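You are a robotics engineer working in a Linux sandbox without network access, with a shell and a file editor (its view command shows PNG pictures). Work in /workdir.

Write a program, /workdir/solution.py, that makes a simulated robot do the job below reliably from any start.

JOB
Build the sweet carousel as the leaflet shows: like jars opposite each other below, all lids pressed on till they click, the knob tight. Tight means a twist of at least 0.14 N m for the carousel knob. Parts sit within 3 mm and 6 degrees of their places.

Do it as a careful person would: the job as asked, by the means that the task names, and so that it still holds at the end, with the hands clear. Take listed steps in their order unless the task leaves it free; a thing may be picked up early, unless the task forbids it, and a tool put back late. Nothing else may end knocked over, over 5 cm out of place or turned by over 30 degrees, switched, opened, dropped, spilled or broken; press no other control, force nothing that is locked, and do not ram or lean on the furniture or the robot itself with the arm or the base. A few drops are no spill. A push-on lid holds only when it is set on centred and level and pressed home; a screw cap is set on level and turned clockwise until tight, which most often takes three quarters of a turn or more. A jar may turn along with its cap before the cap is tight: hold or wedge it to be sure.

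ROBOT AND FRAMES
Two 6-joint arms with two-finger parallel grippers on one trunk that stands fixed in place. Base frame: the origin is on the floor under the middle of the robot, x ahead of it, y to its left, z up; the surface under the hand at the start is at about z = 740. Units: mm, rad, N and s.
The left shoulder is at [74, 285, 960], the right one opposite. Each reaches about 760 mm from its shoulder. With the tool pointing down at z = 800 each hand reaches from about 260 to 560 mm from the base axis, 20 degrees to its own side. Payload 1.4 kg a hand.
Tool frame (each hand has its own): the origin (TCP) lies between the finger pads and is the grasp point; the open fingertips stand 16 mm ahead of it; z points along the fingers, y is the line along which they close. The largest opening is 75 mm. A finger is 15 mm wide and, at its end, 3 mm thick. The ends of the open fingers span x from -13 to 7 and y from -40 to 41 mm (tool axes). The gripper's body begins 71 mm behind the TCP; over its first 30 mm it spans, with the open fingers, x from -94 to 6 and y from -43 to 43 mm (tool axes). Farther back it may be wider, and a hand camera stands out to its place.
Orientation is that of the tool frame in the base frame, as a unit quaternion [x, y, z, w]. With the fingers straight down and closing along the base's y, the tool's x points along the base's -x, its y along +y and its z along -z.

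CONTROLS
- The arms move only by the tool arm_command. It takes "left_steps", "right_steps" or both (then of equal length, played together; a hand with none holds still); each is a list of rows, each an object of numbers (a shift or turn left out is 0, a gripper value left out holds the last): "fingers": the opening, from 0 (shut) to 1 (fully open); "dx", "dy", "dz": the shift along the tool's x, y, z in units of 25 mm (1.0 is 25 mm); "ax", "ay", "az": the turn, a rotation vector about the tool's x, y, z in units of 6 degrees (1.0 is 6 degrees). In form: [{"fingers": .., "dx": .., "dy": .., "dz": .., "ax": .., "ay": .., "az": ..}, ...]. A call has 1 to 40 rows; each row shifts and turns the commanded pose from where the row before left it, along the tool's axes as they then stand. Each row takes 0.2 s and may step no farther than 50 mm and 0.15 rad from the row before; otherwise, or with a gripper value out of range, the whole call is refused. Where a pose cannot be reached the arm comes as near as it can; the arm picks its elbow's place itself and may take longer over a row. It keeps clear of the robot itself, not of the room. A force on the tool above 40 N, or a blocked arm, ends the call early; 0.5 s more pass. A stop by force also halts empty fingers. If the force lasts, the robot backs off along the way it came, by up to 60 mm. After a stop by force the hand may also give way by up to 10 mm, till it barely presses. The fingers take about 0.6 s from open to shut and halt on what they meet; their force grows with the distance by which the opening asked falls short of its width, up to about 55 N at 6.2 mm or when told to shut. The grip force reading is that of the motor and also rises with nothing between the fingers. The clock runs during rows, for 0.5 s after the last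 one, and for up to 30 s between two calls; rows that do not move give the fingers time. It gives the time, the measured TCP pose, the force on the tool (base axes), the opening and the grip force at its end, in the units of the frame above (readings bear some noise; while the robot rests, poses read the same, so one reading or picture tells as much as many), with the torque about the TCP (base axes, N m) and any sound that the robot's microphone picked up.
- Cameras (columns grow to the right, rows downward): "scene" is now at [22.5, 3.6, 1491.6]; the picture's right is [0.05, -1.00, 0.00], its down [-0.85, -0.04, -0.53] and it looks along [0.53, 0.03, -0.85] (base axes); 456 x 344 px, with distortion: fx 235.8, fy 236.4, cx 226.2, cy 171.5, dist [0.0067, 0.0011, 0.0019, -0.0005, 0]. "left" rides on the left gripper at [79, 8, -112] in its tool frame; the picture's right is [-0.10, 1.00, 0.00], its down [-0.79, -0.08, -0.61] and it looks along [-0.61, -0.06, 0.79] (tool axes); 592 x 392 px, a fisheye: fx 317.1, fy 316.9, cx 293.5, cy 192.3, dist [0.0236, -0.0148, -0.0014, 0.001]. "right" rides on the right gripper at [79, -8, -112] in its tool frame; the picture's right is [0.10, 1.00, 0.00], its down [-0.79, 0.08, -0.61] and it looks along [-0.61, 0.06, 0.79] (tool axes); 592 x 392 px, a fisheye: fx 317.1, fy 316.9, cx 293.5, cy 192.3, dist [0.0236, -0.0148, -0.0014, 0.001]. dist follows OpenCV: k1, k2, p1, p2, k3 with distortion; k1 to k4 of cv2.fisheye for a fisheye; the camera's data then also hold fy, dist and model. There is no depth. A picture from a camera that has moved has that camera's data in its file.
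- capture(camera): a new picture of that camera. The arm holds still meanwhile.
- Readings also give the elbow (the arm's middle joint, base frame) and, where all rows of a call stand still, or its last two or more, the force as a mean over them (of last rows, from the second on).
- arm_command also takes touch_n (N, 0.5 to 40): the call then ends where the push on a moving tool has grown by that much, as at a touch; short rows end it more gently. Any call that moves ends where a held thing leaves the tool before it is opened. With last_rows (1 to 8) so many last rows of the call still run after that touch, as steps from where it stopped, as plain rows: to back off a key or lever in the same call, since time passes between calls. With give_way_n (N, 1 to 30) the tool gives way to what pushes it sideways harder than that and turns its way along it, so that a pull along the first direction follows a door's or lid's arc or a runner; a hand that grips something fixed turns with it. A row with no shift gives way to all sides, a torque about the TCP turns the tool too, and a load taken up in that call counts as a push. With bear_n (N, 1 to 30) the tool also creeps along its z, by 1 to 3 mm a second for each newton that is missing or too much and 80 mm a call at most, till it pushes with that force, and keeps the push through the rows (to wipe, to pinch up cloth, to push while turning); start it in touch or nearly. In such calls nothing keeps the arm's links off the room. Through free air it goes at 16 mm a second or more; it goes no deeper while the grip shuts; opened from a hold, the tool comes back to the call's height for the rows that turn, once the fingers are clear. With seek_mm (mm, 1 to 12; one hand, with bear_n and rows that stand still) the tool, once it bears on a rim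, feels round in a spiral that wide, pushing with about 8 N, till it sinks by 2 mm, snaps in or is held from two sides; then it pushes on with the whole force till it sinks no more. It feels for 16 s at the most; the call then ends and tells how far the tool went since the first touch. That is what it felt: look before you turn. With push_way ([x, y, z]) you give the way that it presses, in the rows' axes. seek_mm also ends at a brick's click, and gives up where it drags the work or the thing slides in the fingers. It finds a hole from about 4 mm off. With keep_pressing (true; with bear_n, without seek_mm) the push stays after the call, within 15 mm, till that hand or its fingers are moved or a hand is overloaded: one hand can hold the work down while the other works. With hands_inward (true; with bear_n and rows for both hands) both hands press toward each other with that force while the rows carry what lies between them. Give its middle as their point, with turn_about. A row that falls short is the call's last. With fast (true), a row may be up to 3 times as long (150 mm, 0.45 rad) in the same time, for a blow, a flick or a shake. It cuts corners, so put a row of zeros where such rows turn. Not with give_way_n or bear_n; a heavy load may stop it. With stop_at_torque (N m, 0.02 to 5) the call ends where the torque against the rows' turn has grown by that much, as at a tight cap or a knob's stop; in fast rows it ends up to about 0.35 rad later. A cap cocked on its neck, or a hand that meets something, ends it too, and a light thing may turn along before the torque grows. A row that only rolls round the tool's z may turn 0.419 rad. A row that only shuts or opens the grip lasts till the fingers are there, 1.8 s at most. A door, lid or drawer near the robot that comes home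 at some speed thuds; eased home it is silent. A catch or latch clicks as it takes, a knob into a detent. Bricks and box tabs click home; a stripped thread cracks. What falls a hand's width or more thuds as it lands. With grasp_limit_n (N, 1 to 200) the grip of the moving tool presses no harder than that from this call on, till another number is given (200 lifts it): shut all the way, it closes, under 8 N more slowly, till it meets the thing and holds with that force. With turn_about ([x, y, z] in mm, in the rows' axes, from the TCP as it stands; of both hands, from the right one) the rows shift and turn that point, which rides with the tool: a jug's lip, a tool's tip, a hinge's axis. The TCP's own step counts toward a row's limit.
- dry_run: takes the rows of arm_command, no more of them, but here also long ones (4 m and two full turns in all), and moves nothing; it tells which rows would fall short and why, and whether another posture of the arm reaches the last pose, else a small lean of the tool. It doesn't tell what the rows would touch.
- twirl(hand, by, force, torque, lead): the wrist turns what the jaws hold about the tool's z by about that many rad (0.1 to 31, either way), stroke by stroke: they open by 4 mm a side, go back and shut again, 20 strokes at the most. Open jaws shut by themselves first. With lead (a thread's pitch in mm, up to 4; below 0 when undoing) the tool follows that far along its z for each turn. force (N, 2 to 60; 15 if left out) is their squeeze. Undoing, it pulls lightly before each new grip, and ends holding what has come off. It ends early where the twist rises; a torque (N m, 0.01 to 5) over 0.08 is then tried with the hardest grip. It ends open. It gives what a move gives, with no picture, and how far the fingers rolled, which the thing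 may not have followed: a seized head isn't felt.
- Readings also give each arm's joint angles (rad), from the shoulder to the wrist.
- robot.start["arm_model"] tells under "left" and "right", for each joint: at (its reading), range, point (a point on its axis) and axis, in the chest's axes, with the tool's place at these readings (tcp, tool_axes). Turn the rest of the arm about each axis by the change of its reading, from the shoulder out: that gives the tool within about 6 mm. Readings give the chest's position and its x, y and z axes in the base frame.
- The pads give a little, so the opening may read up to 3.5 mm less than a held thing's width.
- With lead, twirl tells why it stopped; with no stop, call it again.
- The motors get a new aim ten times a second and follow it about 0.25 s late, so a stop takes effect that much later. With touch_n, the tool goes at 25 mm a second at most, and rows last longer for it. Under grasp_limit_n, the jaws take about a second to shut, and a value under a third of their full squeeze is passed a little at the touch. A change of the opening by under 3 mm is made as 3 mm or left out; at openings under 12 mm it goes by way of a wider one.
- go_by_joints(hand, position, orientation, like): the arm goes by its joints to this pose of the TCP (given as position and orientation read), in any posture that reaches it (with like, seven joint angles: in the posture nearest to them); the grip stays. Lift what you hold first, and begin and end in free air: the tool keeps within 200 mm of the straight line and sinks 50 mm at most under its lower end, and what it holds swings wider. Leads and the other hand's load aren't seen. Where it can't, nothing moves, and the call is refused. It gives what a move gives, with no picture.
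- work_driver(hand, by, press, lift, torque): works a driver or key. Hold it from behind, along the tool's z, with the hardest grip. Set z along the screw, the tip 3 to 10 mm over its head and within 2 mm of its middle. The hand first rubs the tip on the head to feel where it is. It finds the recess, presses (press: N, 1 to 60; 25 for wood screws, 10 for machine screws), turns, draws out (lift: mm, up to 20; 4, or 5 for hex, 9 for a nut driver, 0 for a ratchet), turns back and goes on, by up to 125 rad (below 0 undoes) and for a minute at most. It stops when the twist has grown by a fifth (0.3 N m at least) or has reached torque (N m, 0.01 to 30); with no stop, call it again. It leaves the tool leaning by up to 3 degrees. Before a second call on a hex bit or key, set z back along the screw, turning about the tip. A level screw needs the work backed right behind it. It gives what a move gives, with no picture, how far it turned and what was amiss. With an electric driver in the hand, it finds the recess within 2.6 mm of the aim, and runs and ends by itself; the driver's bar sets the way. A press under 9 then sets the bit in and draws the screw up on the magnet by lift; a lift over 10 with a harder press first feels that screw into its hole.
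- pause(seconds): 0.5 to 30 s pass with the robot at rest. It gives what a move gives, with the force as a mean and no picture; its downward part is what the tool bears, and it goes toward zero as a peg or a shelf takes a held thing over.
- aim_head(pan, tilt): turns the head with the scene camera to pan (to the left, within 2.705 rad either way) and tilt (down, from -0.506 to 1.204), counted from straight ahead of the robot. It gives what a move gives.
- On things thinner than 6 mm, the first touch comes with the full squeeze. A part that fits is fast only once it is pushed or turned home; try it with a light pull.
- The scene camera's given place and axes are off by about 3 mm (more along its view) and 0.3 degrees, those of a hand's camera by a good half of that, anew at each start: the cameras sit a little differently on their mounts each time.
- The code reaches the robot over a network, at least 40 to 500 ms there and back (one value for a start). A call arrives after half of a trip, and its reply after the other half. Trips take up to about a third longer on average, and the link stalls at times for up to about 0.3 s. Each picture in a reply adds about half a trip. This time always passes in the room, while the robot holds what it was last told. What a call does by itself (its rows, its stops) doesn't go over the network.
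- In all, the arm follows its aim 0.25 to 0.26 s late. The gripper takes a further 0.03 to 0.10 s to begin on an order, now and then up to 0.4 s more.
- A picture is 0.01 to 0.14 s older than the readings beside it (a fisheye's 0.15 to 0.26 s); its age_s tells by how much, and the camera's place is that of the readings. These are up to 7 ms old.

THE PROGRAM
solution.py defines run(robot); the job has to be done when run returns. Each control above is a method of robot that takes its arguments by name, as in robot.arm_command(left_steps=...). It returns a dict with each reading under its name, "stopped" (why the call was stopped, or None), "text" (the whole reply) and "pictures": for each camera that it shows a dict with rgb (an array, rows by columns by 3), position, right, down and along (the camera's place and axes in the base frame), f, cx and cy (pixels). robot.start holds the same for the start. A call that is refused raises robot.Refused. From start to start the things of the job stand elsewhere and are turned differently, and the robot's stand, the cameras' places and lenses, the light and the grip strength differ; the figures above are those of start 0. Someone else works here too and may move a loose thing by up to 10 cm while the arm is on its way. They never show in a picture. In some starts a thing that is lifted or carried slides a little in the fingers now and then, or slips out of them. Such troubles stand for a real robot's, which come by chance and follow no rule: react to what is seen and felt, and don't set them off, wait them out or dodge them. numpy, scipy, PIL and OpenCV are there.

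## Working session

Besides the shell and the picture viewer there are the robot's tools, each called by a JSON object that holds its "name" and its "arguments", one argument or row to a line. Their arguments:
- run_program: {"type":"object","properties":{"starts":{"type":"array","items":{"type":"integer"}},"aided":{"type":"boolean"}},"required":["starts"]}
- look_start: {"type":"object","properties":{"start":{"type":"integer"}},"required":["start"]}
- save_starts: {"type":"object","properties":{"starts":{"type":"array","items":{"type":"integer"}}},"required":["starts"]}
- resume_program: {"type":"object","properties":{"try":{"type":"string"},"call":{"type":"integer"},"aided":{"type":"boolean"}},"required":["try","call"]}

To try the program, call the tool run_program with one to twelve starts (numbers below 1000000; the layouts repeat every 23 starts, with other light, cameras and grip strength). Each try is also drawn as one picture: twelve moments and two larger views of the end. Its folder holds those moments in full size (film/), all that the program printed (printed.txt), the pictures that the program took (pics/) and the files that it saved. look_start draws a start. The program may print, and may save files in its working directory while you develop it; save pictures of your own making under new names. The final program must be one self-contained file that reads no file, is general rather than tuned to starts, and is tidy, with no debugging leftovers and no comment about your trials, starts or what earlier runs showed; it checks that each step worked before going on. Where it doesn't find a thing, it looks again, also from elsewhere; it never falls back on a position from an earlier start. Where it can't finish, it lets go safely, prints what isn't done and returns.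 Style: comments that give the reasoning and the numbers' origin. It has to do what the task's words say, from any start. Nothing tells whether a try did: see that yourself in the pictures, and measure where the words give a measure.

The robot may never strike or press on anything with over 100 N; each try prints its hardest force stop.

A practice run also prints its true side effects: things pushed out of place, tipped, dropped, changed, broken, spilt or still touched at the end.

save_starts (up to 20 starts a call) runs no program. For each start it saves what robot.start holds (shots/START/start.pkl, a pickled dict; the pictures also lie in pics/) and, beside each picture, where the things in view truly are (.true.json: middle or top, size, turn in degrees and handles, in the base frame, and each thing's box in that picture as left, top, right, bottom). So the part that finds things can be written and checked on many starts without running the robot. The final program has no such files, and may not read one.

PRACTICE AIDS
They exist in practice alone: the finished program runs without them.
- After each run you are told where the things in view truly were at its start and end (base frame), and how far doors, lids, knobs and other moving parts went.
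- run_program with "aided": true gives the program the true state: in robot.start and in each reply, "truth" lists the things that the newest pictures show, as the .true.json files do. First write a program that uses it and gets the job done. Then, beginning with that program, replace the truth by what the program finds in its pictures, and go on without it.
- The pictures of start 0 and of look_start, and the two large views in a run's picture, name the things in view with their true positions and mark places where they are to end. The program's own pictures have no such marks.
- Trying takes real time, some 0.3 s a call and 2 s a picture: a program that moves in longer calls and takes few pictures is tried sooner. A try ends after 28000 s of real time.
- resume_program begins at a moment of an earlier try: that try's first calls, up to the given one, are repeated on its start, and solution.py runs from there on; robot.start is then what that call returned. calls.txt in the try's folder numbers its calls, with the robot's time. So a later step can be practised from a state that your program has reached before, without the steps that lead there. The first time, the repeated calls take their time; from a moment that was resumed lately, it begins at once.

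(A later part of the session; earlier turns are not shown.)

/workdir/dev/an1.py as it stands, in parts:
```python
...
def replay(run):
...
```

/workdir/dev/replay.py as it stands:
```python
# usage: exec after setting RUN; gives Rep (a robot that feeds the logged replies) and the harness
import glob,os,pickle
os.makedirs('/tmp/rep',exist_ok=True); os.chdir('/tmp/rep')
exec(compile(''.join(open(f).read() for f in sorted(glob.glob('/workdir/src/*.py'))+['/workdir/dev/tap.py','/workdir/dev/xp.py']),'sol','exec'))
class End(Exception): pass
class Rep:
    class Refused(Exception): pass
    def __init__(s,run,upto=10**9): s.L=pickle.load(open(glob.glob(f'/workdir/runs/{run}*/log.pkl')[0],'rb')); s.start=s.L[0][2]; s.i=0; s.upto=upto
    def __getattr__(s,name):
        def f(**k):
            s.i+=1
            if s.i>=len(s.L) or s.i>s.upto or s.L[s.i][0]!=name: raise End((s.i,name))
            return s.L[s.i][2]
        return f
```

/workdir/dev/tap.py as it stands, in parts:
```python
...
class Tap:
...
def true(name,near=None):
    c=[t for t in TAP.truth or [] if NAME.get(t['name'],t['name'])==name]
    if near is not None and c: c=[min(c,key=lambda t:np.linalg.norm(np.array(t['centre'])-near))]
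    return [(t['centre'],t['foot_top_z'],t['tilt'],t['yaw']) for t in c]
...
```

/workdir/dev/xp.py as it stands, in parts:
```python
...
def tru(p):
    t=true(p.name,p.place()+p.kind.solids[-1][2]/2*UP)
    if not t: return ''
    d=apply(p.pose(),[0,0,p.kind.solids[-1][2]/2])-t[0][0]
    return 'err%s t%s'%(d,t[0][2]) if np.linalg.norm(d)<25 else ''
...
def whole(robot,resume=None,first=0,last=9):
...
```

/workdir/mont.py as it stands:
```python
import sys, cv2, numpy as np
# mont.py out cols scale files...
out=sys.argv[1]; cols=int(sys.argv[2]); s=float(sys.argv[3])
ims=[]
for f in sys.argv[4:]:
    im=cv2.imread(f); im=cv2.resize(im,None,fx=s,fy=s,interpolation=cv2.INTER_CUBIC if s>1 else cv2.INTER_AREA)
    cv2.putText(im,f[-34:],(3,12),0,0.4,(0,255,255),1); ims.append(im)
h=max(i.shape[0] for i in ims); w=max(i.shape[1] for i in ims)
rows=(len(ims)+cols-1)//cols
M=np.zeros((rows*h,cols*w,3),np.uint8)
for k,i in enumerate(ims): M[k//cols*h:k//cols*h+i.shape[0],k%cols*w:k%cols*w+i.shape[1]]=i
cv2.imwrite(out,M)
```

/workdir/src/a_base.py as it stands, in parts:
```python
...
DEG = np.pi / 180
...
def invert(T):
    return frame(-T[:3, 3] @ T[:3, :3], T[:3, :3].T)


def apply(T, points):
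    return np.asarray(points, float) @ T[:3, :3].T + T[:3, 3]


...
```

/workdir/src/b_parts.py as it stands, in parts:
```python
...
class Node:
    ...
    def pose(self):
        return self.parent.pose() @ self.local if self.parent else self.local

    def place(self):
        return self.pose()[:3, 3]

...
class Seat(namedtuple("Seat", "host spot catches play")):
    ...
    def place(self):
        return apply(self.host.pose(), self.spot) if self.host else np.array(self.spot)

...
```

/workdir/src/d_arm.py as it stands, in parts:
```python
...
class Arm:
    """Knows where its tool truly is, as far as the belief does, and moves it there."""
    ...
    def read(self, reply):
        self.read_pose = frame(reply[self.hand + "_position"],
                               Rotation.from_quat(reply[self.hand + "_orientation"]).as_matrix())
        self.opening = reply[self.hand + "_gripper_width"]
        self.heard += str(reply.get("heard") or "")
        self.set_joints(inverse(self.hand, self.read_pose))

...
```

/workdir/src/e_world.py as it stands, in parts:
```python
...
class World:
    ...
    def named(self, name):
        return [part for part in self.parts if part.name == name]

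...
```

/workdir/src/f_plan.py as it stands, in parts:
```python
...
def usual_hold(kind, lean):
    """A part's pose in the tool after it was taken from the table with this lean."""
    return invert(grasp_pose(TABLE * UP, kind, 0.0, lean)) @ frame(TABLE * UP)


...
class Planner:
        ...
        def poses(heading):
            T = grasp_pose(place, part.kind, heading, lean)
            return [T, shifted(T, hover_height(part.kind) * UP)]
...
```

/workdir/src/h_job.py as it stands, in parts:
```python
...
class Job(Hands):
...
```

{"name": "run_program", "arguments": {
  "starts": [1],
  "aided": true
}}

```text
start 1: the program ran to its end; ended at 450 s after 189 calls; force stops 1, the hardest at 40 N; side effects: none; picture: runs/021_start1/film.png
truly, at the start (base frame, mm): carousel foot middle [455.0, 7.0, 850.0], turned -95.0 degrees; nylon washer middle [295.0, -109.0, 744.0], turned -68.0 degrees; large carousel tier middle [393.0, 415.0, 755.0], turned 43.0 degrees; lemon drop jar middle [468.0, -126.0, 774.0], turned -102.0 degrees; grape drop jar middle [508.0, -234.0, 774.0], turned -65.0 degrees; lemon drop jar middle [474.0, -326.0, 774.0], turned -92.0 degrees; grape drop jar middle [503.0, -420.0, 774.0], turned -88.0 degrees; small carousel tier middle [260.0, 171.0, 770.0], turned -89.0 degrees; mint drop jar middle [359.0, -117.0, 768.0], turned 169.0 degrees; mint drop jar middle [332.0, -476.0, 768.0], turned -106.0 degrees; mint drop jar middle [395.0, -242.0, 768.0], turned -63.0 degrees; spindle sleeve middle [437.0, 209.0, 777.0], turned -53.0 degrees; large jar lid middle [293.0, -211.0, 747.0], turned -4.0 degrees; large jar lid middle [277.0, 17.0, 747.0], turned 21.0 degrees; large jar lid middle [386.0, -349.0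, 747.0], turned 34.0 degrees; large jar lid middle [225.0, -294.0, 747.0], turned -180.0 degrees
truly, at the end (base frame, mm): carousel foot middle [455.0, 7.0, 850.0], turned -95.0 degrees; nylon washer middle [256.0, -145.0, 744.0], turned -65.0 degrees; large carousel tier middle [393.0, 415.0, 755.0], turned 43.0 degrees; lemon drop jar middle [468.0, -126.0, 774.0], turned -102.0 degrees; grape drop jar middle [508.0, -234.0, 774.0], turned -65.0 degrees; lemon drop jar middle [474.0, -326.0, 774.0], turned -92.0 degrees; grape drop jar middle [503.0, -420.0, 774.0], turned -88.0 degrees; small carousel tier middle [260.0, 171.0, 770.0], turned -89.0 degrees; mint drop jar middle [359.0, -117.0, 768.0], turned 169.0 degrees; mint drop jar middle [332.0, -476.0, 768.0], turned -106.0 degrees; mint drop jar middle [395.0, -242.0, 768.0], turned -63.0 degrees; spindle sleeve middle [437.0, 209.0, 777.0], turned -53.0 degrees; large jar lid middle [274.0, -170.0, 752.0], turned 52.0 degrees; large jar lid middle [277.0, 17.0, 747.0], turned 21.0 degrees; large jar lid middle [386.0, -349.0, 747.0], turned 34.0 degrees; large jar lid middle [225.0, -294.0, 747.0], turned -180.0 degrees
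35 103s Once more, as the washer catches on its way down.
49 127s Once more, as the washer catches on its way down.
63 151s Trying again, as the washer catches on its way down.
95 214s Once more, as the washer catches on its way down.
113 245s Once more, as the washer catches on its way down.
131 276s Trying again, as the washer catches on its way down.
146 323s Trying again, as the left arm was stopped: stopped in row 2 (left hand): the arm was blocked (hand on something outside); the commanded pose is now the measured one.
162 357s Trying again, as the left arm was stopped: stopped in row 9 (left hand): the force on the tool passed its limit at 40 N (the readings are from after the stop); the commanded pose is now the measured one.
188 414s Trying again, as the left arm has no free way.
188 414s Trying again, as the left arm has no free way.
188 414s Trying again, as the left arm has no free way.
188 414s GIVING UP the left arm has no free way
188 414s While clearing the hands: the left arm has no free way.
189 450s end
```

```bash
cd /workdir; cut -c1-260 runs/021_start1/trace.txt | grep -v LAYOUT | head -120
```

```text
[3 10s]   look scene lt0:0.8/0*999 st0:0.9/0*999 ff0:0.9/0*999 bl0:1.0/0*999 bl1:1.0/0*999 bl2:0.8/0*999 wl0:0.9/0*999 wl1:0.7/0*999 wl2:0.7/0*999 wl3:0.8/0*999 gj0:0.9/0*999 gj1:0.9/0*999 lj0:1.0/0*999 lj1:1.0/0*999 mj0:0.9/0*999 ww0:1.0/0*999 kk0:0.7/0*999 s
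[5 22s]   look left  n 15
[7 26s]   look left ff0:0.8/8 mj1:0.9/0*999 mj2:0.9/0*999 n 16
[10 39s]   look right  n 19
[12 44s]   look right  n 6
[12 44s] CHECKPOINT 0
[12 44s] bring left ww0[ 298 -109  740] 50 seat[459   8 775]
[16 66s]   look left wl2:0.6/0 n 14
[18 68s]   look left bl1:0.6/0 wl1:0.6/0 wl2:0.7/0*98 wl3:0.5/0 n 11
[23 79s]   look left ww0:0.8/0 n 8
[23 79s]   inspect [ -1.   -3.  218.3] sd 1.03 tilt 0.2 err[0.7 3.6 0.3] t2 err[3.8 0.6 0.5] t0
[25 82s]   look left ww0:0.8/0 n 9
[26 82s]   look scene wl2:0.7/0*97 n 19
[26 82s]   inspect [ -1.6  -2.1 194.3] sd 0.86 tilt 0.2 err[0.2 3.5 1.3] t2 err[3.8 0.6 0.5] t0
[30 92s]   wiggle [ 3.9 -3.9 11.3]
[31 95s]   wiggle [ 4.3 -4.1 11.3]
[32 98s]   wiggle [ 4.6 -3.9 11.2]
[34 102s]   lower [ -0.    0.1 215.2] hd -0 q3 1.68
[35 103s] PRINT Once more, as the washer catches on its way down.
[37 104s]   look left ww0:0.8/0 n 8
[37 104s]   inspect [ -0.3  -0.6 217.6] sd 0.88 tilt 0.2 err[0.5 3.  0.6] t2 err[3.8 0.6 0.5] t0
[39 107s]   look left ww0:0.7/0 n 10
[40 107s]   look scene  n 19
[40 107s]   inspect [ -0.8  -0.8 193.8] sd 0.78 tilt 0.4 err[0.1 2.8 0.8] t1 err[3.8 0.6 0.5] t0
[44 116s]   wiggle [ 5.1 -4.2 11.6]
[45 119s]   wiggle [ 4.3 -3.5 11.2]
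[46 123s]   wiggle [ 5.8 -3.7 11.2]
[48 126s]   lower [  0.4   0.9 216.9] hd 0 q3 1.68
[49 127s] PRINT Once more, as the washer catches on its way down.
[51 129s]   look left ww0:0.7/0 n 8
[51 129s]   inspect [  0.4  -0.  217.7] sd 0.81 tilt 0.1 err[0.2 2.6 0.7] t1 err[3.8 0.6 0.5] t0
[53 131s]   look left ww0:0.8/0 n 9
[54 131s]   look scene  n 19
[54 131s]   inspect [  0.9  -0.4 194. ] sd 0.75 tilt 0.1 err[0.7 3.2 1. ] t1 err[3.8 0.6 0.5] t0
[58 140s]   wiggle [ 4.4 -3.7 11.3]
[59 144s]   wiggle [ 4.5 -4.2 11.2]
[60 147s]   wiggle [ 4.2 -3.8 11. ]
[62 150s]   lower [ -0.3  -0.6 216.3] hd -0 q3 1.68
[63 151s] PRINT Trying again, as the washer catches on its way down.
[66 158s]   look left wl1:0.0/0 wl2:0.5/0 ww0:0.7/0 n 8
[66 158s]   inspect [ 0.4  0.4 30.3] sd 0.00 tilt 0.3 err[1.6 3.2 1.3] t1 
[68 162s]   lower [ 0.9 -2.7 -0.5] hd -0 q3 2.19
[70 165s] bring left ww0[ 251 -134  740] 50 seat[459   8 775]
[72 169s]   look left wl2:0.0/0 n 12
[74 172s]   look left wl2:0.0/0 n 11
[79 183s]   look left ww0:0.8/1 n 12
[79 183s]   inspect [-60.7  21.3 204.1] sd 0.75 tilt 1.3 err[2.9 1.7 0.1] t1 err[3.5 1.5 0.5] t0
[81 187s]   look left ww0:0.8/0 n 9
[82 187s]   look scene  n 19
[82 187s]   inspect [ -6.6   0.3 202. ] sd 0.75 tilt 0.5 err[ 2.9  2.8 -0. ] t1 err[3.5 1.5 0.5] t0
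[90 203s]   wiggle [ 7.9 -7.5 10.7]
[91 206s]   wiggle [ 6.5 -8.6 10.9]
[92 209s]   wiggle [ 6.5 -8.5 11. ]
[94 213s]   lower [ -7.3   3.7 216.7] hd -0 q3 1.67
[95 214s] PRINT Once more, as the washer catches on its way down.
[97 216s]   look left ww0:0.7/0 n 8
[97 216s]   inspect [ -7.4   3.  217.6] sd 0.74 tilt 0.5 err[3.2 2.5 0.6] t1 err[3.5 1.5 0.5] t0
[99 218s]   look left ww0:0.8/0 n 9
[100 218s]   look scene  n 19
[100 218s]   inspect [  5.4  -3.8 190.8] sd 0.68 tilt 0.6 err[2.9 2.6 0.8] t1 err[3.5 1.5 0.5] t0
[108 234s]   wiggle [ 6.6 -6.7 11.2]
[109 238s]   wiggle [ 6.2 -6.8 10.8]
[110 241s]   wiggle [ 6.1 -7.7 10.7]
[112 244s]   lower [ -4.    3.3 216.5] hd -0 q3 1.67
[113 245s] PRINT Once more, as the washer catches on its way down.
[115 247s]   look left ww0:0.7/0 n 8
[115 247s]   inspect [ -3.9   2.4 222.7] sd 0.70 tilt 0.5 err[2.6 1.9 0.7] t0 err[3.5 1.5 0.5] t0
[117 249s]   look left ww0:0.7/0 n 9
[118 249s]   look scene  n 19
[118 249s]   inspect [  2.8  -3.4 188.3] sd 0.64 tilt 0.6 err[3.3 2.  0.3] t1 err[3.5 1.5 0.5] t0
[126 265s]   wiggle [ 9.8 -8.9 10.8]
[127 268s]   wiggle [ 8.3 -7.5 10.6]
[128 272s]   wiggle [ 8.2 -8.4 10.4]
[130 275s]   lower [ -1.6   1.2 214.4] hd -0 q3 1.66
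[131 276s] PRINT Trying again, as the washer catches on its way down.
[134 283s]   look left wl2:0.6/0 wl3:0.0/0 ww0:0.7/0 n 7
[134 283s]   inspect [ 42.8 -53.5  32.7] sd 0.00 tilt 1.8 err[ 2.8  1.4 -0.3] t1 
[136 288s]   lower [ 6.9 -6.  -1.6] hd -0 q3 2.15
[138 291s] bring right ww0[ 257 -137  740] 50 seat[459   9 775]
[143 307s]   look right wl1:0.0/1 ww0:0.7/0*659 n 10
[143 307s] bring left ww0[571 443 740] 50 seat[458   9 775]
[146 323s]   TEXT stopped in row 2 (left hand): the arm was blocked (hand on something outside); the commanded pose is now the measured one
[146 323s] PRINT Trying again, as the left arm was stopped: stopped in row 2 (left hand): the arm was blocked (hand on something outside); the commanded pose is now the measured one.
[146 323s] bring left ww0[571 443 740] 50 seat[458   9 775]
[150 330s]   look left bl0:0.0/1 wl0:0.0/2 wl1:0.8/1*107 n 9
[154 334s]   look left ff0:0.6/0 bl0:0.0/1 wl0:0.0/0 wl3:0.5/0 n 9
[154 334s] lose ww0[571 443 740]
[155 334s]   look scene wl1:0.0/1 ww0:0.7/0*939 ss0:0.5/0 n 16
[155 334s] bring right ww0[ 658 -492  740] 50 seat[458   8 775]
[160 348s]   look right ww0:0.0/1! n 1
[160 348s] lose ww0[ 658 -492  740]
[161 348s]   look scene wl1:0.8/0*152 ss0:0.0/2 n 15
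[161 348s] bring right ww0[ 601 -618  740] 50 seat[458   8 775]
[162 357s]   TEXT stopped in row 9 (left hand): the force on the tool passed its limit at 40 N (the readings are from after the stop); the commanded pose is now the measured one
[162 357s] PRINT Trying again, as the left arm was stopped: stopped in row 9 (left hand): the force on the tool passed its limit at 40 N (the readings are from after the stop); the commanded pose is now the measured one.
[162 357s] bring right ww0[ 601 -618  740] 50 seat[458   8 775]
[167 368s]   look right ww0:0.0/1! n 1
[167 368s] lose ww0[ 601 -618  740]
[168 368s]   look scene ww0:0.7/0*138 n 20
[168 368s] bring right ww0[ 658 -492  740] 53 seat[458   8 775]
[171 381s]   look right ww0:0.0/0! n 2
[171 381s] lose ww0[ 658 -492  740]
[172 381s]   look scene  n 20
[172 381s] bring right ww0[ 657 -492  740] 50 seat[458   8 775]
[177 397s]   look right ww0:0.0/0! n 2
[177 397s] lose ww0[ 657 -492  740]
[178 397s]   look scene  n 20
[178 397s] bring right ww0[ 659 -493  740] 53 seat[458   8 775]
[182 405s]   look right ww0:0.0/0! n 2
[182 405s] lose ww0[ 659 -493  740]
[183 405s]   look scene  n 20
[183 405s] bring right ww0[ 658 -493  740] 50 seat[458   8 775]
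[187 414s]   look right ww0:0.0/0! n 2
[187 414s] lose ww0[ 658 -493  740]
[188 414s]   look scene  n 20
[188 414s] hand_on ww0[ 659 -493  740] right 44 right 50
[188 414s] bring right ww0[ 659 -493  740] 44 seat[350  69 740]
[188 414s] PRINT Trying again, as the left arm has no free way.
[188 414s] hand_on ww0[ 659 -493  740] right 38 right 50
[188 414s] bring right ww0[ 659 -493  740] 38 seat[350  69 740]
```

View /workdir/runs/021_start1/film.png

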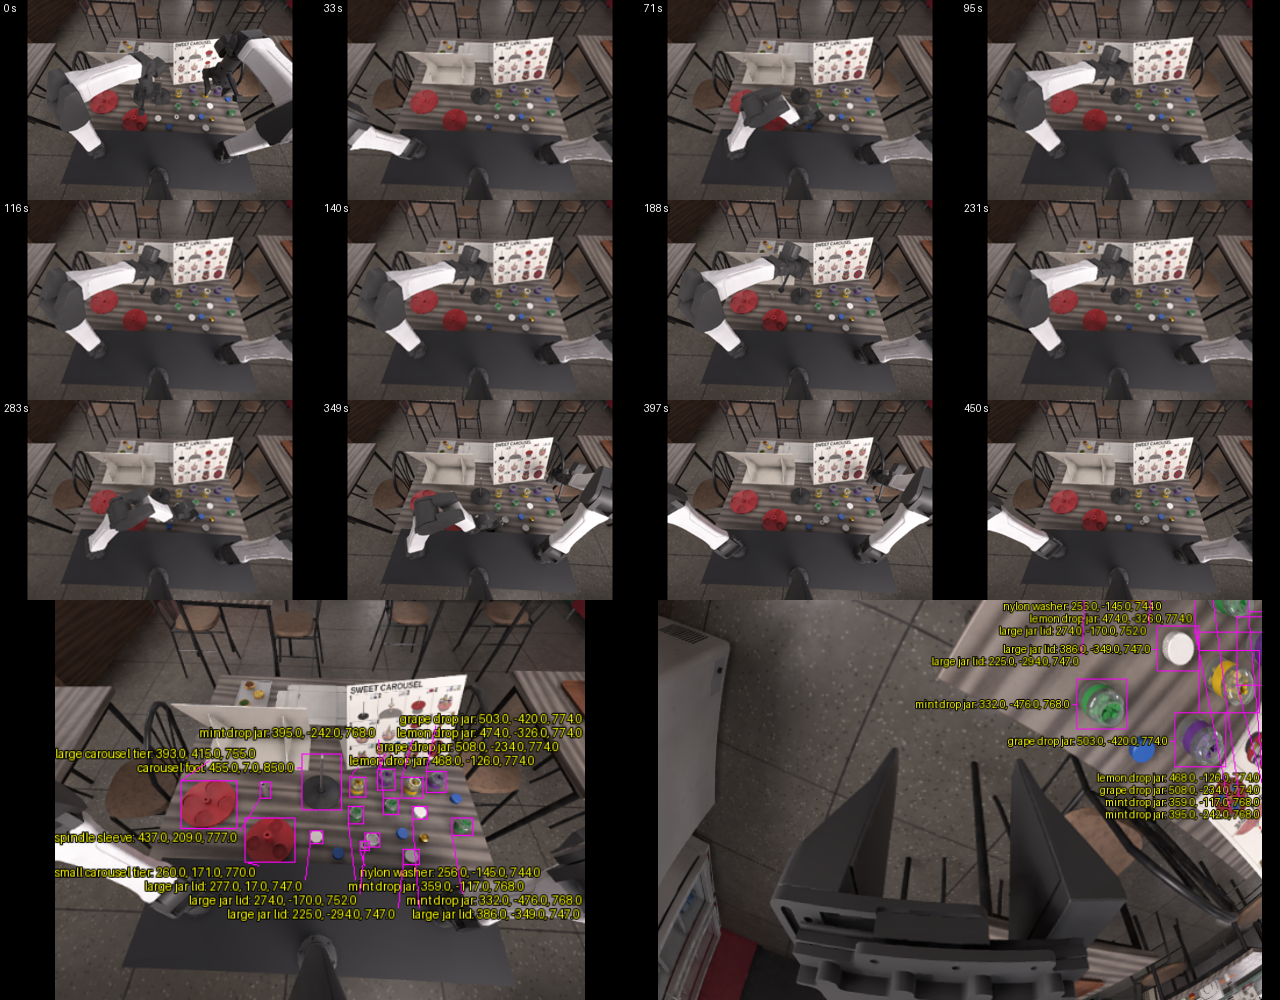

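```bash
cd /workdir/runs/021_start1; python ../../mont.py ../../v/a.png 2 1 o018.jpg o023.jpg o025.jpg o081.jpg
```

```text
(no output)
```

View /workdir/v/a.png

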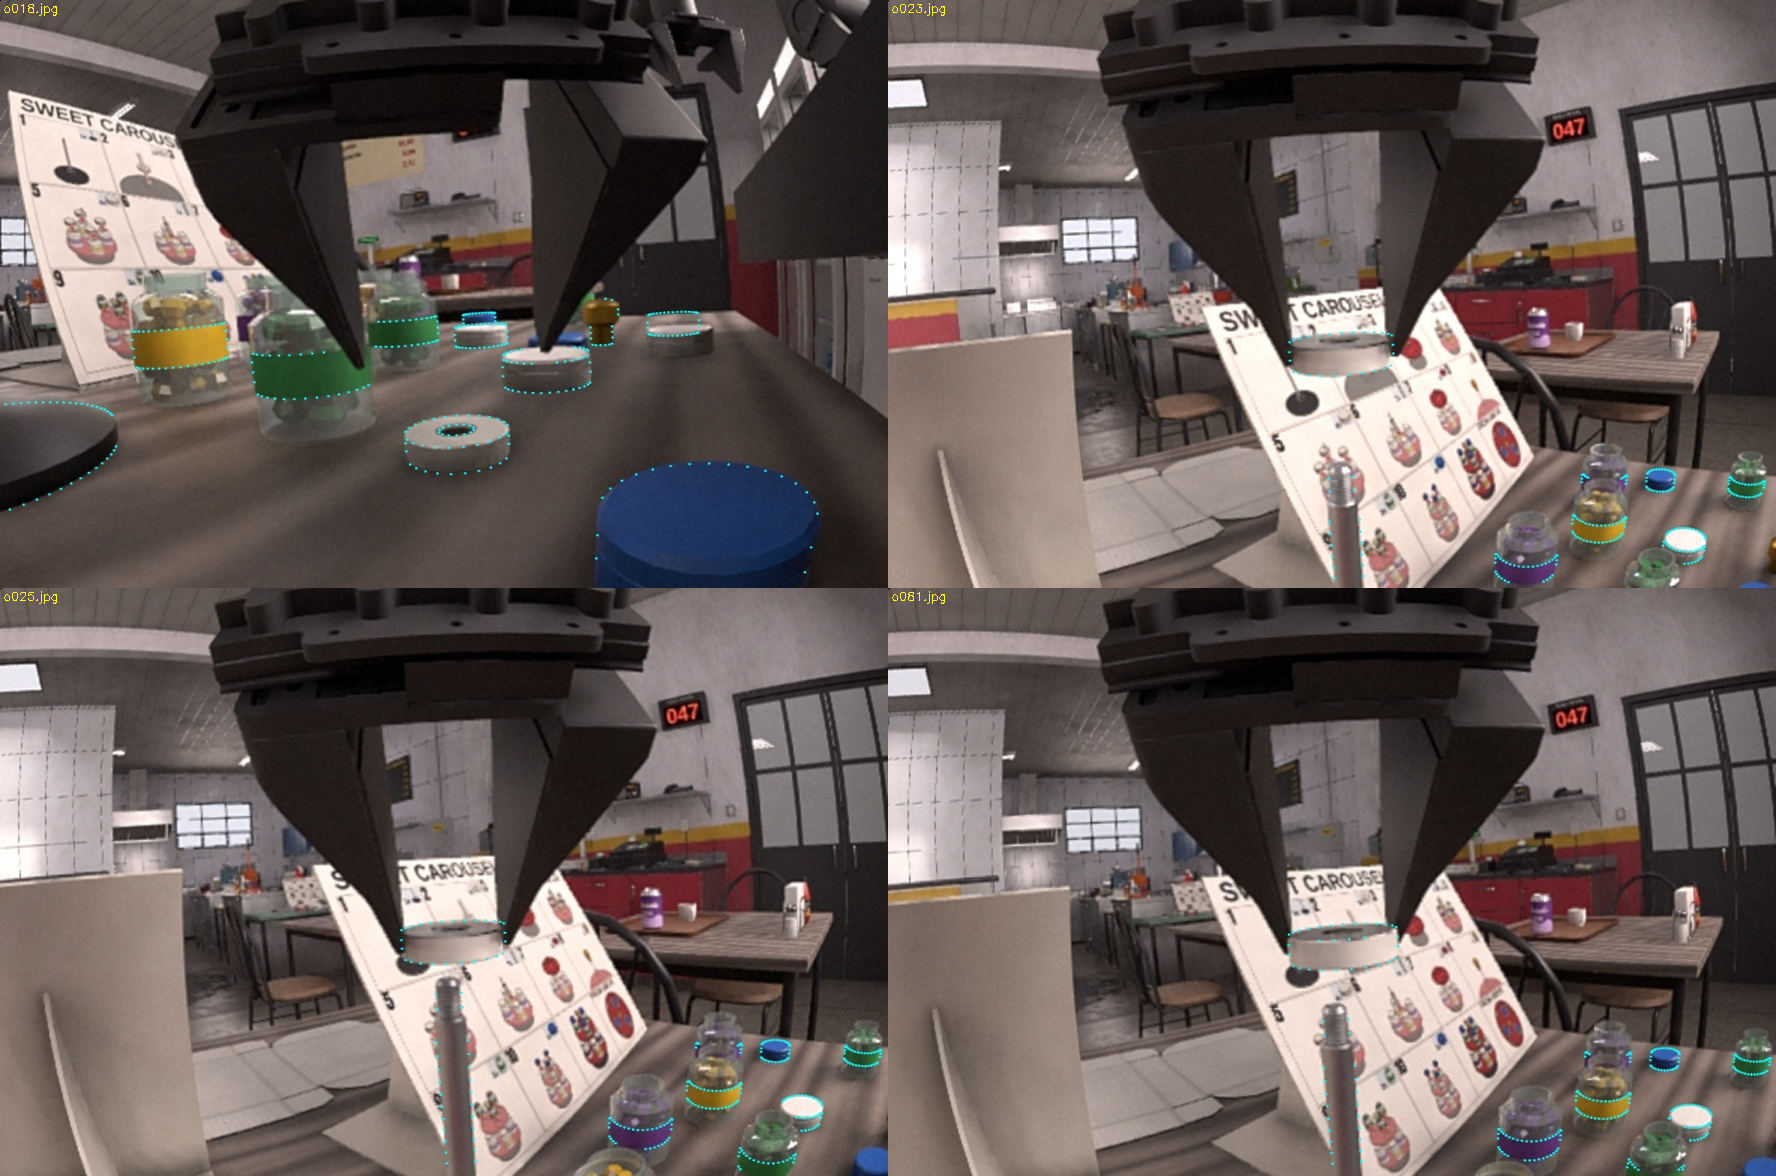

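```bash
cd /workdir/runs/021_start1; python ../../crop2.py 370 310 540 420 5 2 o025.jpg o081.jpg o023.jpg o053.jpg; cat ../../crop2.py; ls pics | head -30
```

```text
import sys,cv2,numpy as np
# crop2.py x0 y0 x1 y1 scale cols files -> v/a.png
x0,y0,x1,y1=map(int,sys.argv[1:5]); s=float(sys.argv[5]); cols=int(sys.argv[6]); ims=[]
for f in sys.argv[7:]:
    im=cv2.imread(f)
    if f.endswith('png') and 'scene' not in f and 'film' not in f: im=cv2.resize(im,None,fx=1.5,fy=1.5,interpolation=cv2.INTER_CUBIC)[::-1,::-1]
    im=cv2.resize(im[y0:y1,x0:x1],None,fx=s,fy=s,interpolation=cv2.INTER_CUBIC); cv2.putText(im,f[-22:],(3,12),0,0.4,(0,255,255),1); ims.append(im)
while len(ims)%cols: ims.append(0*ims[0])
cv2.imwrite('v/a.png',np.vstack([np.hstack(ims[i:i+cols]) for i in range(0,len(ims),cols)]))
000_left.json
000_left.png
000_right.json
000_right.png
000_scene.json
000_scene.png
004_scene.json
004_scene.png
007_left.json
007_left.png
009_left.json
009_left.png
014_right.json
014_right.png
016_right.json
016_right.png
022_left.json
022_left.png
024_left.json
024_left.png
031_left.json
031_left.png
033_left.json
033_left.png
034_scene.json
034_scene.png
048_left.json
048_left.png
051_left.json
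051_left.png
```

View /workdir/v/a.png

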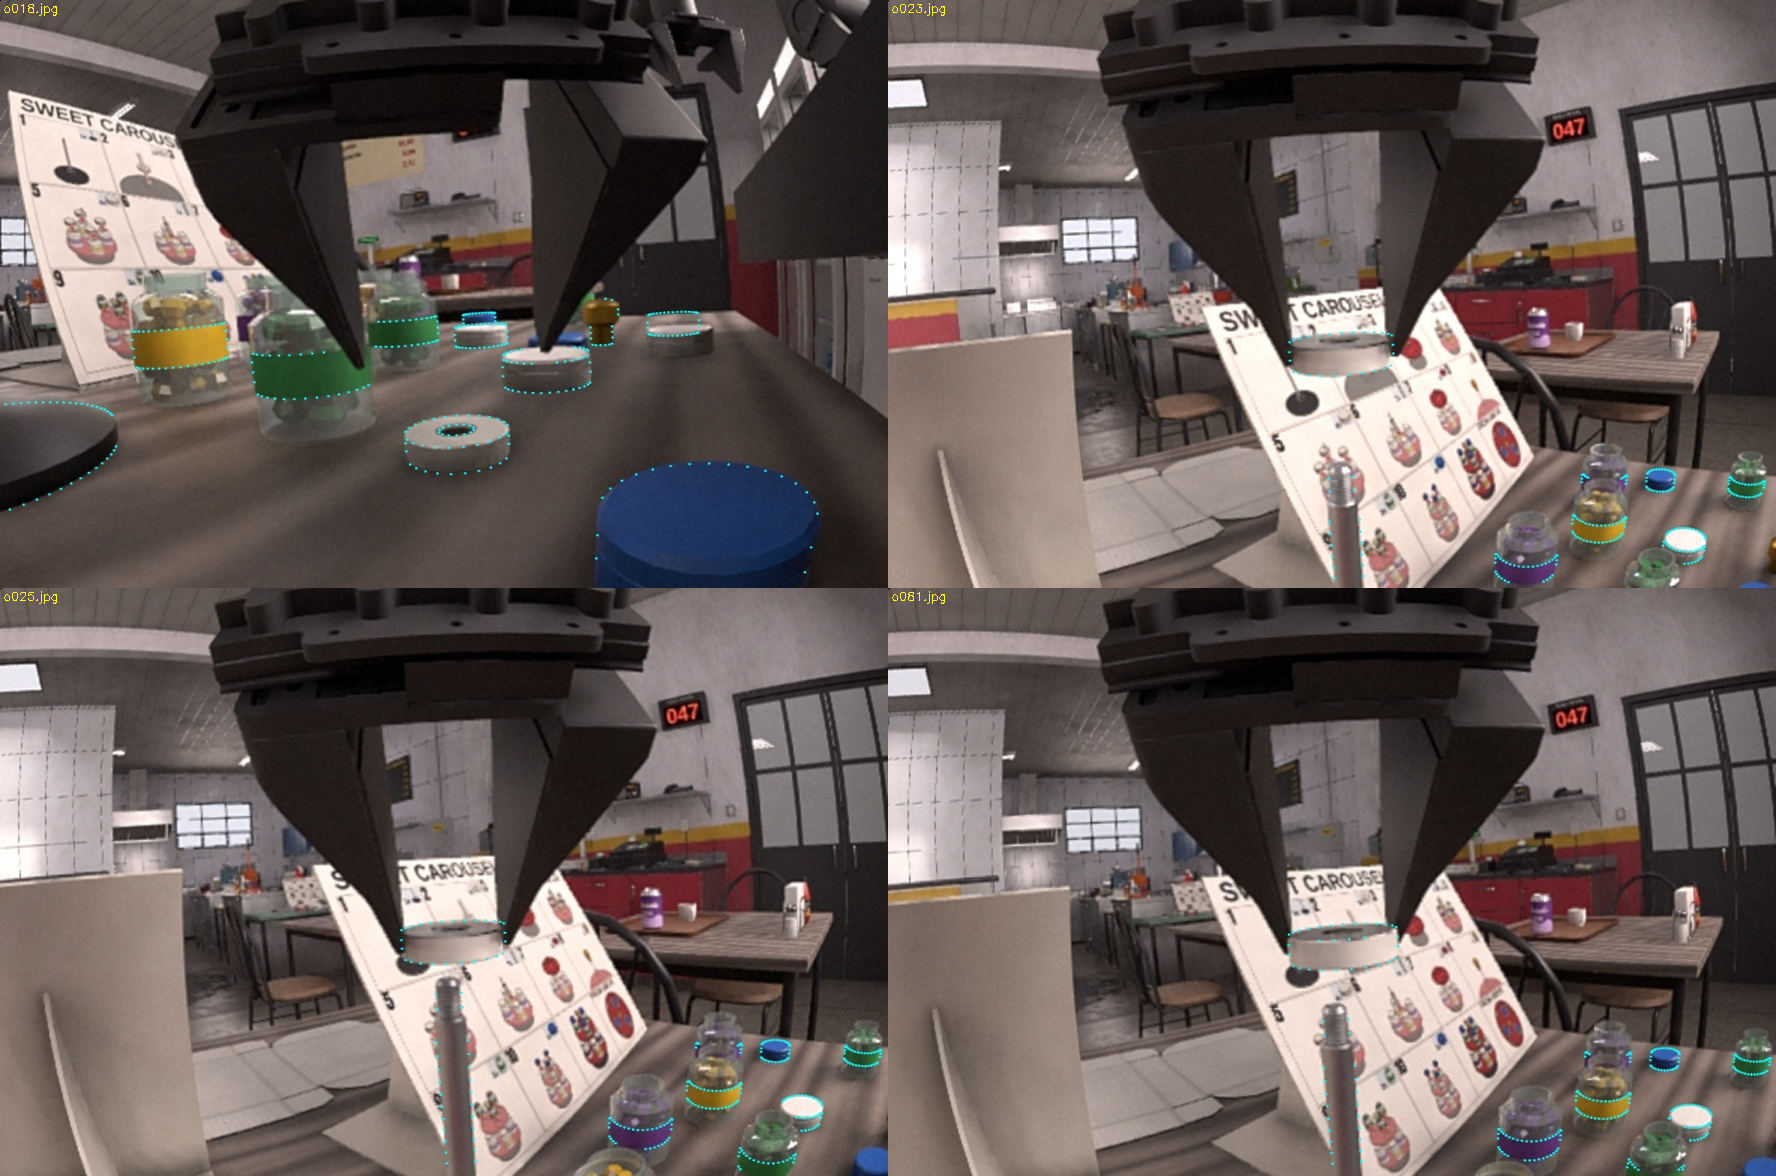

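```bash
cd /workdir; sed -i "s#'v/a.png',np#'/workdir/v/a.png',np#" crop2.py; cat > /tmp/r.py <<'EOF'
exec(open('/workdir/dev/replay.py').read())
TAP=Tap(Rep('021',84)); P=builtins.print
_l=World.look
def look(s,c):
    r=_l(s,c); a=s.arms['left']
    if a.held: P(TAP.n,c,'hold',a.held.local[:3,3],'cam',(invert(a.mount)@a.camera.local)[:3,3],tru(a.held),'in cam',apply(invert(a.camera.pose()),a.held.place()))
    elif TAP.n>14: P(TAP.n,c,[tru(p) for p in s.named('washer')+s.named('foot')], true('washer'))
    return r
World.look=look
_c=Job.close_on
def close_on(s,a,p):
    P(TAP.n,'before',apply(invert(a.pose()),p.place()),'ideal',usual_hold(p.kind,50*DEG)[:3,3]); _c(s,a,p); P('after',p.local[:3,3],a.opening)
Job.close_on=close_on
_f=Arm.follow
def follow(a,poses,*x,**k):
    r=_f(a,poses,*x,**k)
    if TAP.n>12: P('   ',TAP.n,len(poses),'off',a.pose()[:3,3]-poses[-1][:3,3],'q',(a.q*100).round(),'bias',a.bias*1000,np.array(r[a.hand+'_force']))
    return r
Arm.follow=follow
try: whole(TAP)
except End as e: P(e)
EOF
python /tmp/r.py 2>&1 | cut -c1-200
```

```text
    13 29 off [-0.1  0.9 -0.6] q [-115.    6.  167.  143.  157.    3.] bias [-0.6  1.1 -2.4  1.  -1.  -2.7] [-0.5  1.3 -1.4]
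    15 41 off [-2.   1.6 -1.4] q [108.  17. 247. -38. 161.   2.] bias [-1.   0.8 -2.5 -0.7 -3.1 -0.6] [-1.3  0.3  0.7]
16 left ['err[3.2 0.5 0. ] t0', 'err[3.8 0.7 0.5] t0'] [([295.0, -109.0, 744.0], [740.0, 748.0], 0, -68.0)]
    17 5 off [ 1.4 -1.3  0.8] q [106.  58. 219. -53. 159.   1.] bias [ 0.1  0.2 -2.3  2.2 -0.8 -0.4] [-0.3  0.5  0.9]
18 left ['err[3.1 0.4 0. ] t0', 'err[3.8 0.7 0.5] t0'] [([295.0, -109.0, 744.0], [740.0, 748.0], 0, -68.0)]
    19 4 off [-1.   2.8 -1.3] q [107.  67. 220. -60. 160.   1.] bias [ 0.1  0.9 -4.1  0.7 -0.8  0.3] [0.2 0.7 1.3]
19 before [ 5.1 -0.6 17.7] ideal [ 8.2  0.  16.3]
after [ 7.8 -0.  16.7] 29.4
    21 5 off [ 1.  -0.2 -0.2] q [107.  50. 226. -50. 161.   1.] bias [ 0.6  0.2 -3.   0.1 -1.1  0.2] [ 0.3 -1.6 -1.5]
    22 18 off [-0.8 -1.4  0.5] q [ 65.  22. 167.  37. 160.   0.] bias [-0.4 -0.1 -1.8 -1.  -0.9  0.7] [-2.9  1.9 -0.4]
23 left hold [ 7.   0.  16.7] cam [ 1.3 -0.8  2.1] err[0.7 3.6 0.3] t2 in cam [ -2.2 -20.4 145.7]
    24 4 off [-1.2 -1.3 -0.1] q [ 65.  23. 175.  27. 160.   1.] bias [-1.7  0.2 -2.6 -0.2 -1.3  0.4] [-0.8 -0.2  1.9]
25 left hold [ 7.  -0.  16.8] cam [ 1.3 -0.9  2.1] err[0.2 3.5 1.2] t2 in cam [ -2.2 -20.4 145.7]
26 scene hold [ 7.  -0.  16.8] cam [ 1.3 -0.9  2.2] err[0.2 3.5 1.3] t2 in cam [ -2.2 -20.4 145.7]
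    27 3 off [ 0.1 -0.2 -1.5] q [ 65.  23. 167.  37. 159.   1.] bias [-1.6 -1.5 -1.1 -2.  -0.9 -0.2] [ 0.2  0.1 -1.8]
    28 3 off [-0.2  0.3  2.6] q [ 65.  23. 174.  29. 159.   0.] bias [-1.6 -0.3 -0.3 -3.2 -0.5 -0.2] [-0.1 -0.9  0.9]
    29 3 off [ 2.7 -2.1  8.9] q [ 65.  23. 179.  21. 159.   1.] bias [-1.6 -0.3 -0.3 -3.2 -0.5 -0.2] [-0.2 -0.2  3.9]
    30 12 off [ 3.9 -3.9 11.3] q [ 65.  23. 180.  19. 160.   1.] bias [-1.6 -0.3 -0.3 -3.2 -0.5 -0.2] [-1.5  1.4  1.2]
    31 12 off [ 4.3 -4.1 11.3] q [ 65.  23. 180.  18. 160.   1.] bias [-1.6 -0.3 -0.3 -3.2 -0.5 -0.2] [-1.5  0.4  0.8]
    32 12 off [ 4.6 -3.9 11.2] q [ 65.  23. 180.  19. 160.   1.] bias [-1.6 -0.3 -0.3 -3.2 -0.5 -0.2] [-0.3 -0.5  1.3]
    34 5 off [-0.1  0.1 -0.9] q [ 65.  22. 168.  36. 160.   0.] bias [-1.6 -0.3 -0.3 -3.2 -0.5 -0.2] [ 0.1  0.  -2.4]
35 103s Once more, as the washer catches on its way down.
    36 3 off [-0.2  0.1  0.3] q [ 65.  22. 167.  37. 159.   0.] bias [-1.7  0.7 -2.3 -1.  -0.6  1. ] [-2.7  1.4 -0.9]
37 left hold [ 7.  -0.  16.8] cam [ 1.3 -0.9  2.1] err[0.5 3.  0.6] t2 in cam [ -2.3 -20.4 145.7]
    38 4 off [-0.5 -0.3 -0.4] q [ 65.  23. 174.  29. 159.   0.] bias [-1.9 -0.2 -0.4 -3.9  0.   1.4] [-0.2 -0.6  0.9]
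39 left hold [ 7.  -0.  16.8] cam [ 1.4 -0.9  2.1] err[0.1 2.7 0.7] t1 in cam [ -2.3 -20.4 145.8]
40 scene hold [ 7.  -0.  16.8] cam [ 1.4 -0.9  2.1] err[0.1 2.8 0.8] t1 in cam [ -2.3 -20.4 145.8]
    41 3 off [ 0.1 -0.3  0.6] q [ 65.  22. 167.  37. 159.   1.] bias [-2.  -0.6  0.9 -5.  -0.1  0.7] [-0.1  0.5 -1.5]
    42 3 off [-0.1 -0.4  0.2] q [ 65.  23. 175.  28. 159.   1.] bias [-2.2 -0.7  1.1 -5.  -0.2  0.3] [1.  0.2 1.3]
    43 3 off [ 3.9 -3.2  8.5] q [ 65.  24. 179.  21. 159.   1.] bias [-2.2 -0.7  1.1 -5.  -0.2  0.3] [0.5 0.3 2.2]
    44 12 off [ 5.1 -4.2 11.6] q [ 65.  23. 180.  18. 159.   1.] bias [-2.2 -0.7  1.1 -5.  -0.2  0.3] [-1.3 -0.1  2.4]
    45 12 off [ 4.3 -3.5 11.2] q [ 65.  23. 181.  18. 160.   1.] bias [-2.2 -0.7  1.1 -5.  -0.2  0.3] [-0.5  0.9  0.3]
    46 12 off [ 5.8 -3.7 11.2] q [ 65.  24. 179.  19. 160.   1.] bias [-2.2 -0.7  1.1 -5.  -0.2  0.3] [ 0.5 -1.1  2. ]
    48 5 off [0.3 0.9 0.8] q [ 64.  21. 168.  36. 160.   1.] bias [-2.2 -0.7  1.1 -5.  -0.2  0.3] [-2.8  0.4 -2.4]
49 127s Once more, as the washer catches on its way down.
    50 3 off [0.4 0.4 0.7] q [ 65.  22. 167.  37. 160.   1.] bias [-2.4 -0.5  1.1 -4.8 -1.6 -0.4] [-1.8  0.7 -1.2]
51 left hold [ 6.9 -0.  16.8] cam [ 1.4 -0.8  2.1] err[0.2 2.6 0.7] t1 in cam [ -2.3 -20.4 145.8]
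    52 4 off [ 0.7  0.  -0.2] q [ 65.  23. 175.  28. 160.   1.] bias [-2.5 -1.2  1.7 -4.8 -3.  -0.9] [ 0.  -0.3  1.1]
53 left hold [ 6.9 -0.  16.8] cam [ 1.4 -0.8  2.1] err[0.7 3.2 1. ] t1 in cam [ -2.3 -20.4 145.9]
54 scene hold [ 6.8 -0.  16.8] cam [ 1.4 -0.8  2.1] err[0.7 3.2 1. ] t1 in cam [ -2.3 -20.4 145.9]
    55 3 off [ 0.1  0.2 -1. ] q [ 64.  22. 168.  36. 159.   0.] bias [-2.2 -1.7  1.5 -4.8 -2.5 -0.5] [-0.4 -0.7 -1.9]
    56 3 off [0.2 0.3 0.2] q [ 65.  23. 176.  27. 159.   0.] bias [-2.  -0.8 -0.2 -2.5 -1.6  0.4] [0.5 0.1 1.3]
    57 3 off [ 3.6 -2.5  8.3] q [ 65.  23. 180.  20. 159.   1.] bias [-2.  -0.8 -0.2 -2.5 -1.6  0.4] [1.  0.1 2.5]
    58 12 off [ 4.4 -3.7 11.3] q [ 65.  23. 181.  18. 159.   1.] bias [-2.  -0.8 -0.2 -2.5 -1.6  0.4] [-0.5 -0.6  1.3]
    59 12 off [ 4.5 -4.2 11.2] q [ 65.  23. 181.  18. 159.   1.] bias [-2.  -0.8 -0.2 -2.5 -1.6  0.4] [-0.3 -0.3  1.9]
    60 12 off [ 4.2 -3.8 11. ] q [ 65.  23. 181.  18. 160.   1.] bias [-2.  -0.8 -0.2 -2.5 -1.6  0.4] [ 1.6 -1.9  1.6]
    62 5 off [-0.3 -0.5  0.3] q [ 65.  21. 168.  36. 159.   1.] bias [-2.  -0.8 -0.2 -2.5 -1.6  0.4] [-0.4 -0.1 -0.2]
63 151s Trying again, as the washer catches on its way down.
    65 20 off [ 1.3  1.  -0.5] q [118.  56. 220. -50. 160.   2.] bias [-0.7 -1.  -0.2 -3.  -1.1 -0.7] [1.  1.7 1.7]
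66 left hold [ 7.  -0.  16.9] cam [ 1.3 -0.9  2. ] err[1.6 3.2 1.3] t1 in cam [ -2.3 -20.4 145.9]
    67 4 off [-0.4  1.9 -0.8] q [118.  64. 221. -59. 160.   2.] bias [-0.3 -0.5 -2.1 -2.5 -0.8 -1.3] [-0.1  1.2  1.4]
    68 3 off [ 0.9 -2.6  2.4] q [118.  67. 219. -62. 160.   1.] bias [-0.3 -0.5 -2.1 -2.5 -0.8 -1.3] [-0.8  1.9  1.4]
    70 5 off [ 10.3 -25.3 -22.9] q [118.  56. 228. -61. 160.   1.] bias [  -0.4 -119.8   83.1   39.6    0.    -0.5] [ 1.  -1.8 -0.6]
    71 4 off [  3.8 -15.4 -58.4] q [119.  52. 228. -56. 160.   1.] bias [  -2.2 -308.    87.3  226.5    0.5   -1.5] [ 2.1 -2.2 -1.4]
72 left ['err[2.9 2.3 0. ] t0', 'err[3.6 1.4 0.5] t0'] [([249.0, -139.0, 744.0], [740.0, 748.0], 0, -63.0)]
    73 3 off [ 0.3 -5.5 -4.4] q [118.  62. 214. -50. 160.   1.] bias [  -3.2 -328.7  108.8  225.4    0.8   -1.1] [-0.5  2.6  0.7]
74 left ['err[3. 2. 0.] t0', 'err[3.5 1.5 0.5] t0'] [([249.0, -139.0, 744.0], [740.0, 748.0], 0, -63.0)]
    75 3 off [-0.5 -3.2 -1.7] q [118.  69. 213. -55. 160.   1.] bias [  -4.1 -331.3  134.2  190.3    1.6   -0.5] [-1.6  2.5  3.2]
75 before [ 8.4  1.7 13.3] ideal [ 8.2  0.  16.3]
after [10.8 -0.  11.6] 29.4
    77 5 off [ -2.5   7.  -10.2] q [118.  54. 224. -53. 160.   1.] bias [  -3.8 -336.4   98.1  245.2    2.    -0.6] [-0.1 -2.2 -2.2]
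    78 20 off [-59.8  21.1 -12. ] q [ 71.   4. 191.  33. 165.   4.] bias [ -51.5 -168.9 -124.7  285.   -38.3  -33.6] [-2.2  1.  -1.4]
79 left hold [12.  -0.  11.6] cam [ 1.3 -1.   1.9] err[2.9 1.7 0.1] t1 in cam [ -2.8 -21.  138.8]
    80 9 off [-6.9  1.1  7.7] q [ 66.  22. 173.  30. 160.   1.] bias [ -53.9 -142.9 -129.3  282.5  -39.7  -35. ] [-1.7  1.2 -0.1]
81 left hold [12.   0.  11.6] cam [ 1.3 -1.   1.9] err[ 2.9  2.8 -0. ] t1 in cam [ -2.7 -21.  138.8]
82 scene hold [12.   0.  11.6] cam [ 1.3 -1.   1.9] err[ 2.9  2.8 -0. ] t1 in cam [ -2.7 -21.  138.8]
    83 3 off [-9.5  3.8 -6.3] q [ 65.  22. 169.  37. 159.   1.] bias [ -54.6 -125.4 -160.8  281.6  -37.1  -35.5] [-2.3  0.9 -1.3]
    84 3 off [ 3.7 -3.7  2.1] q [ 65.  27. 169.  29. 160.   0.] bias [ -55.2 -130.5 -138.   278.9  -37.7  -35.9] [-0.1  0.   0.2]
(85, 'arm_command')
```

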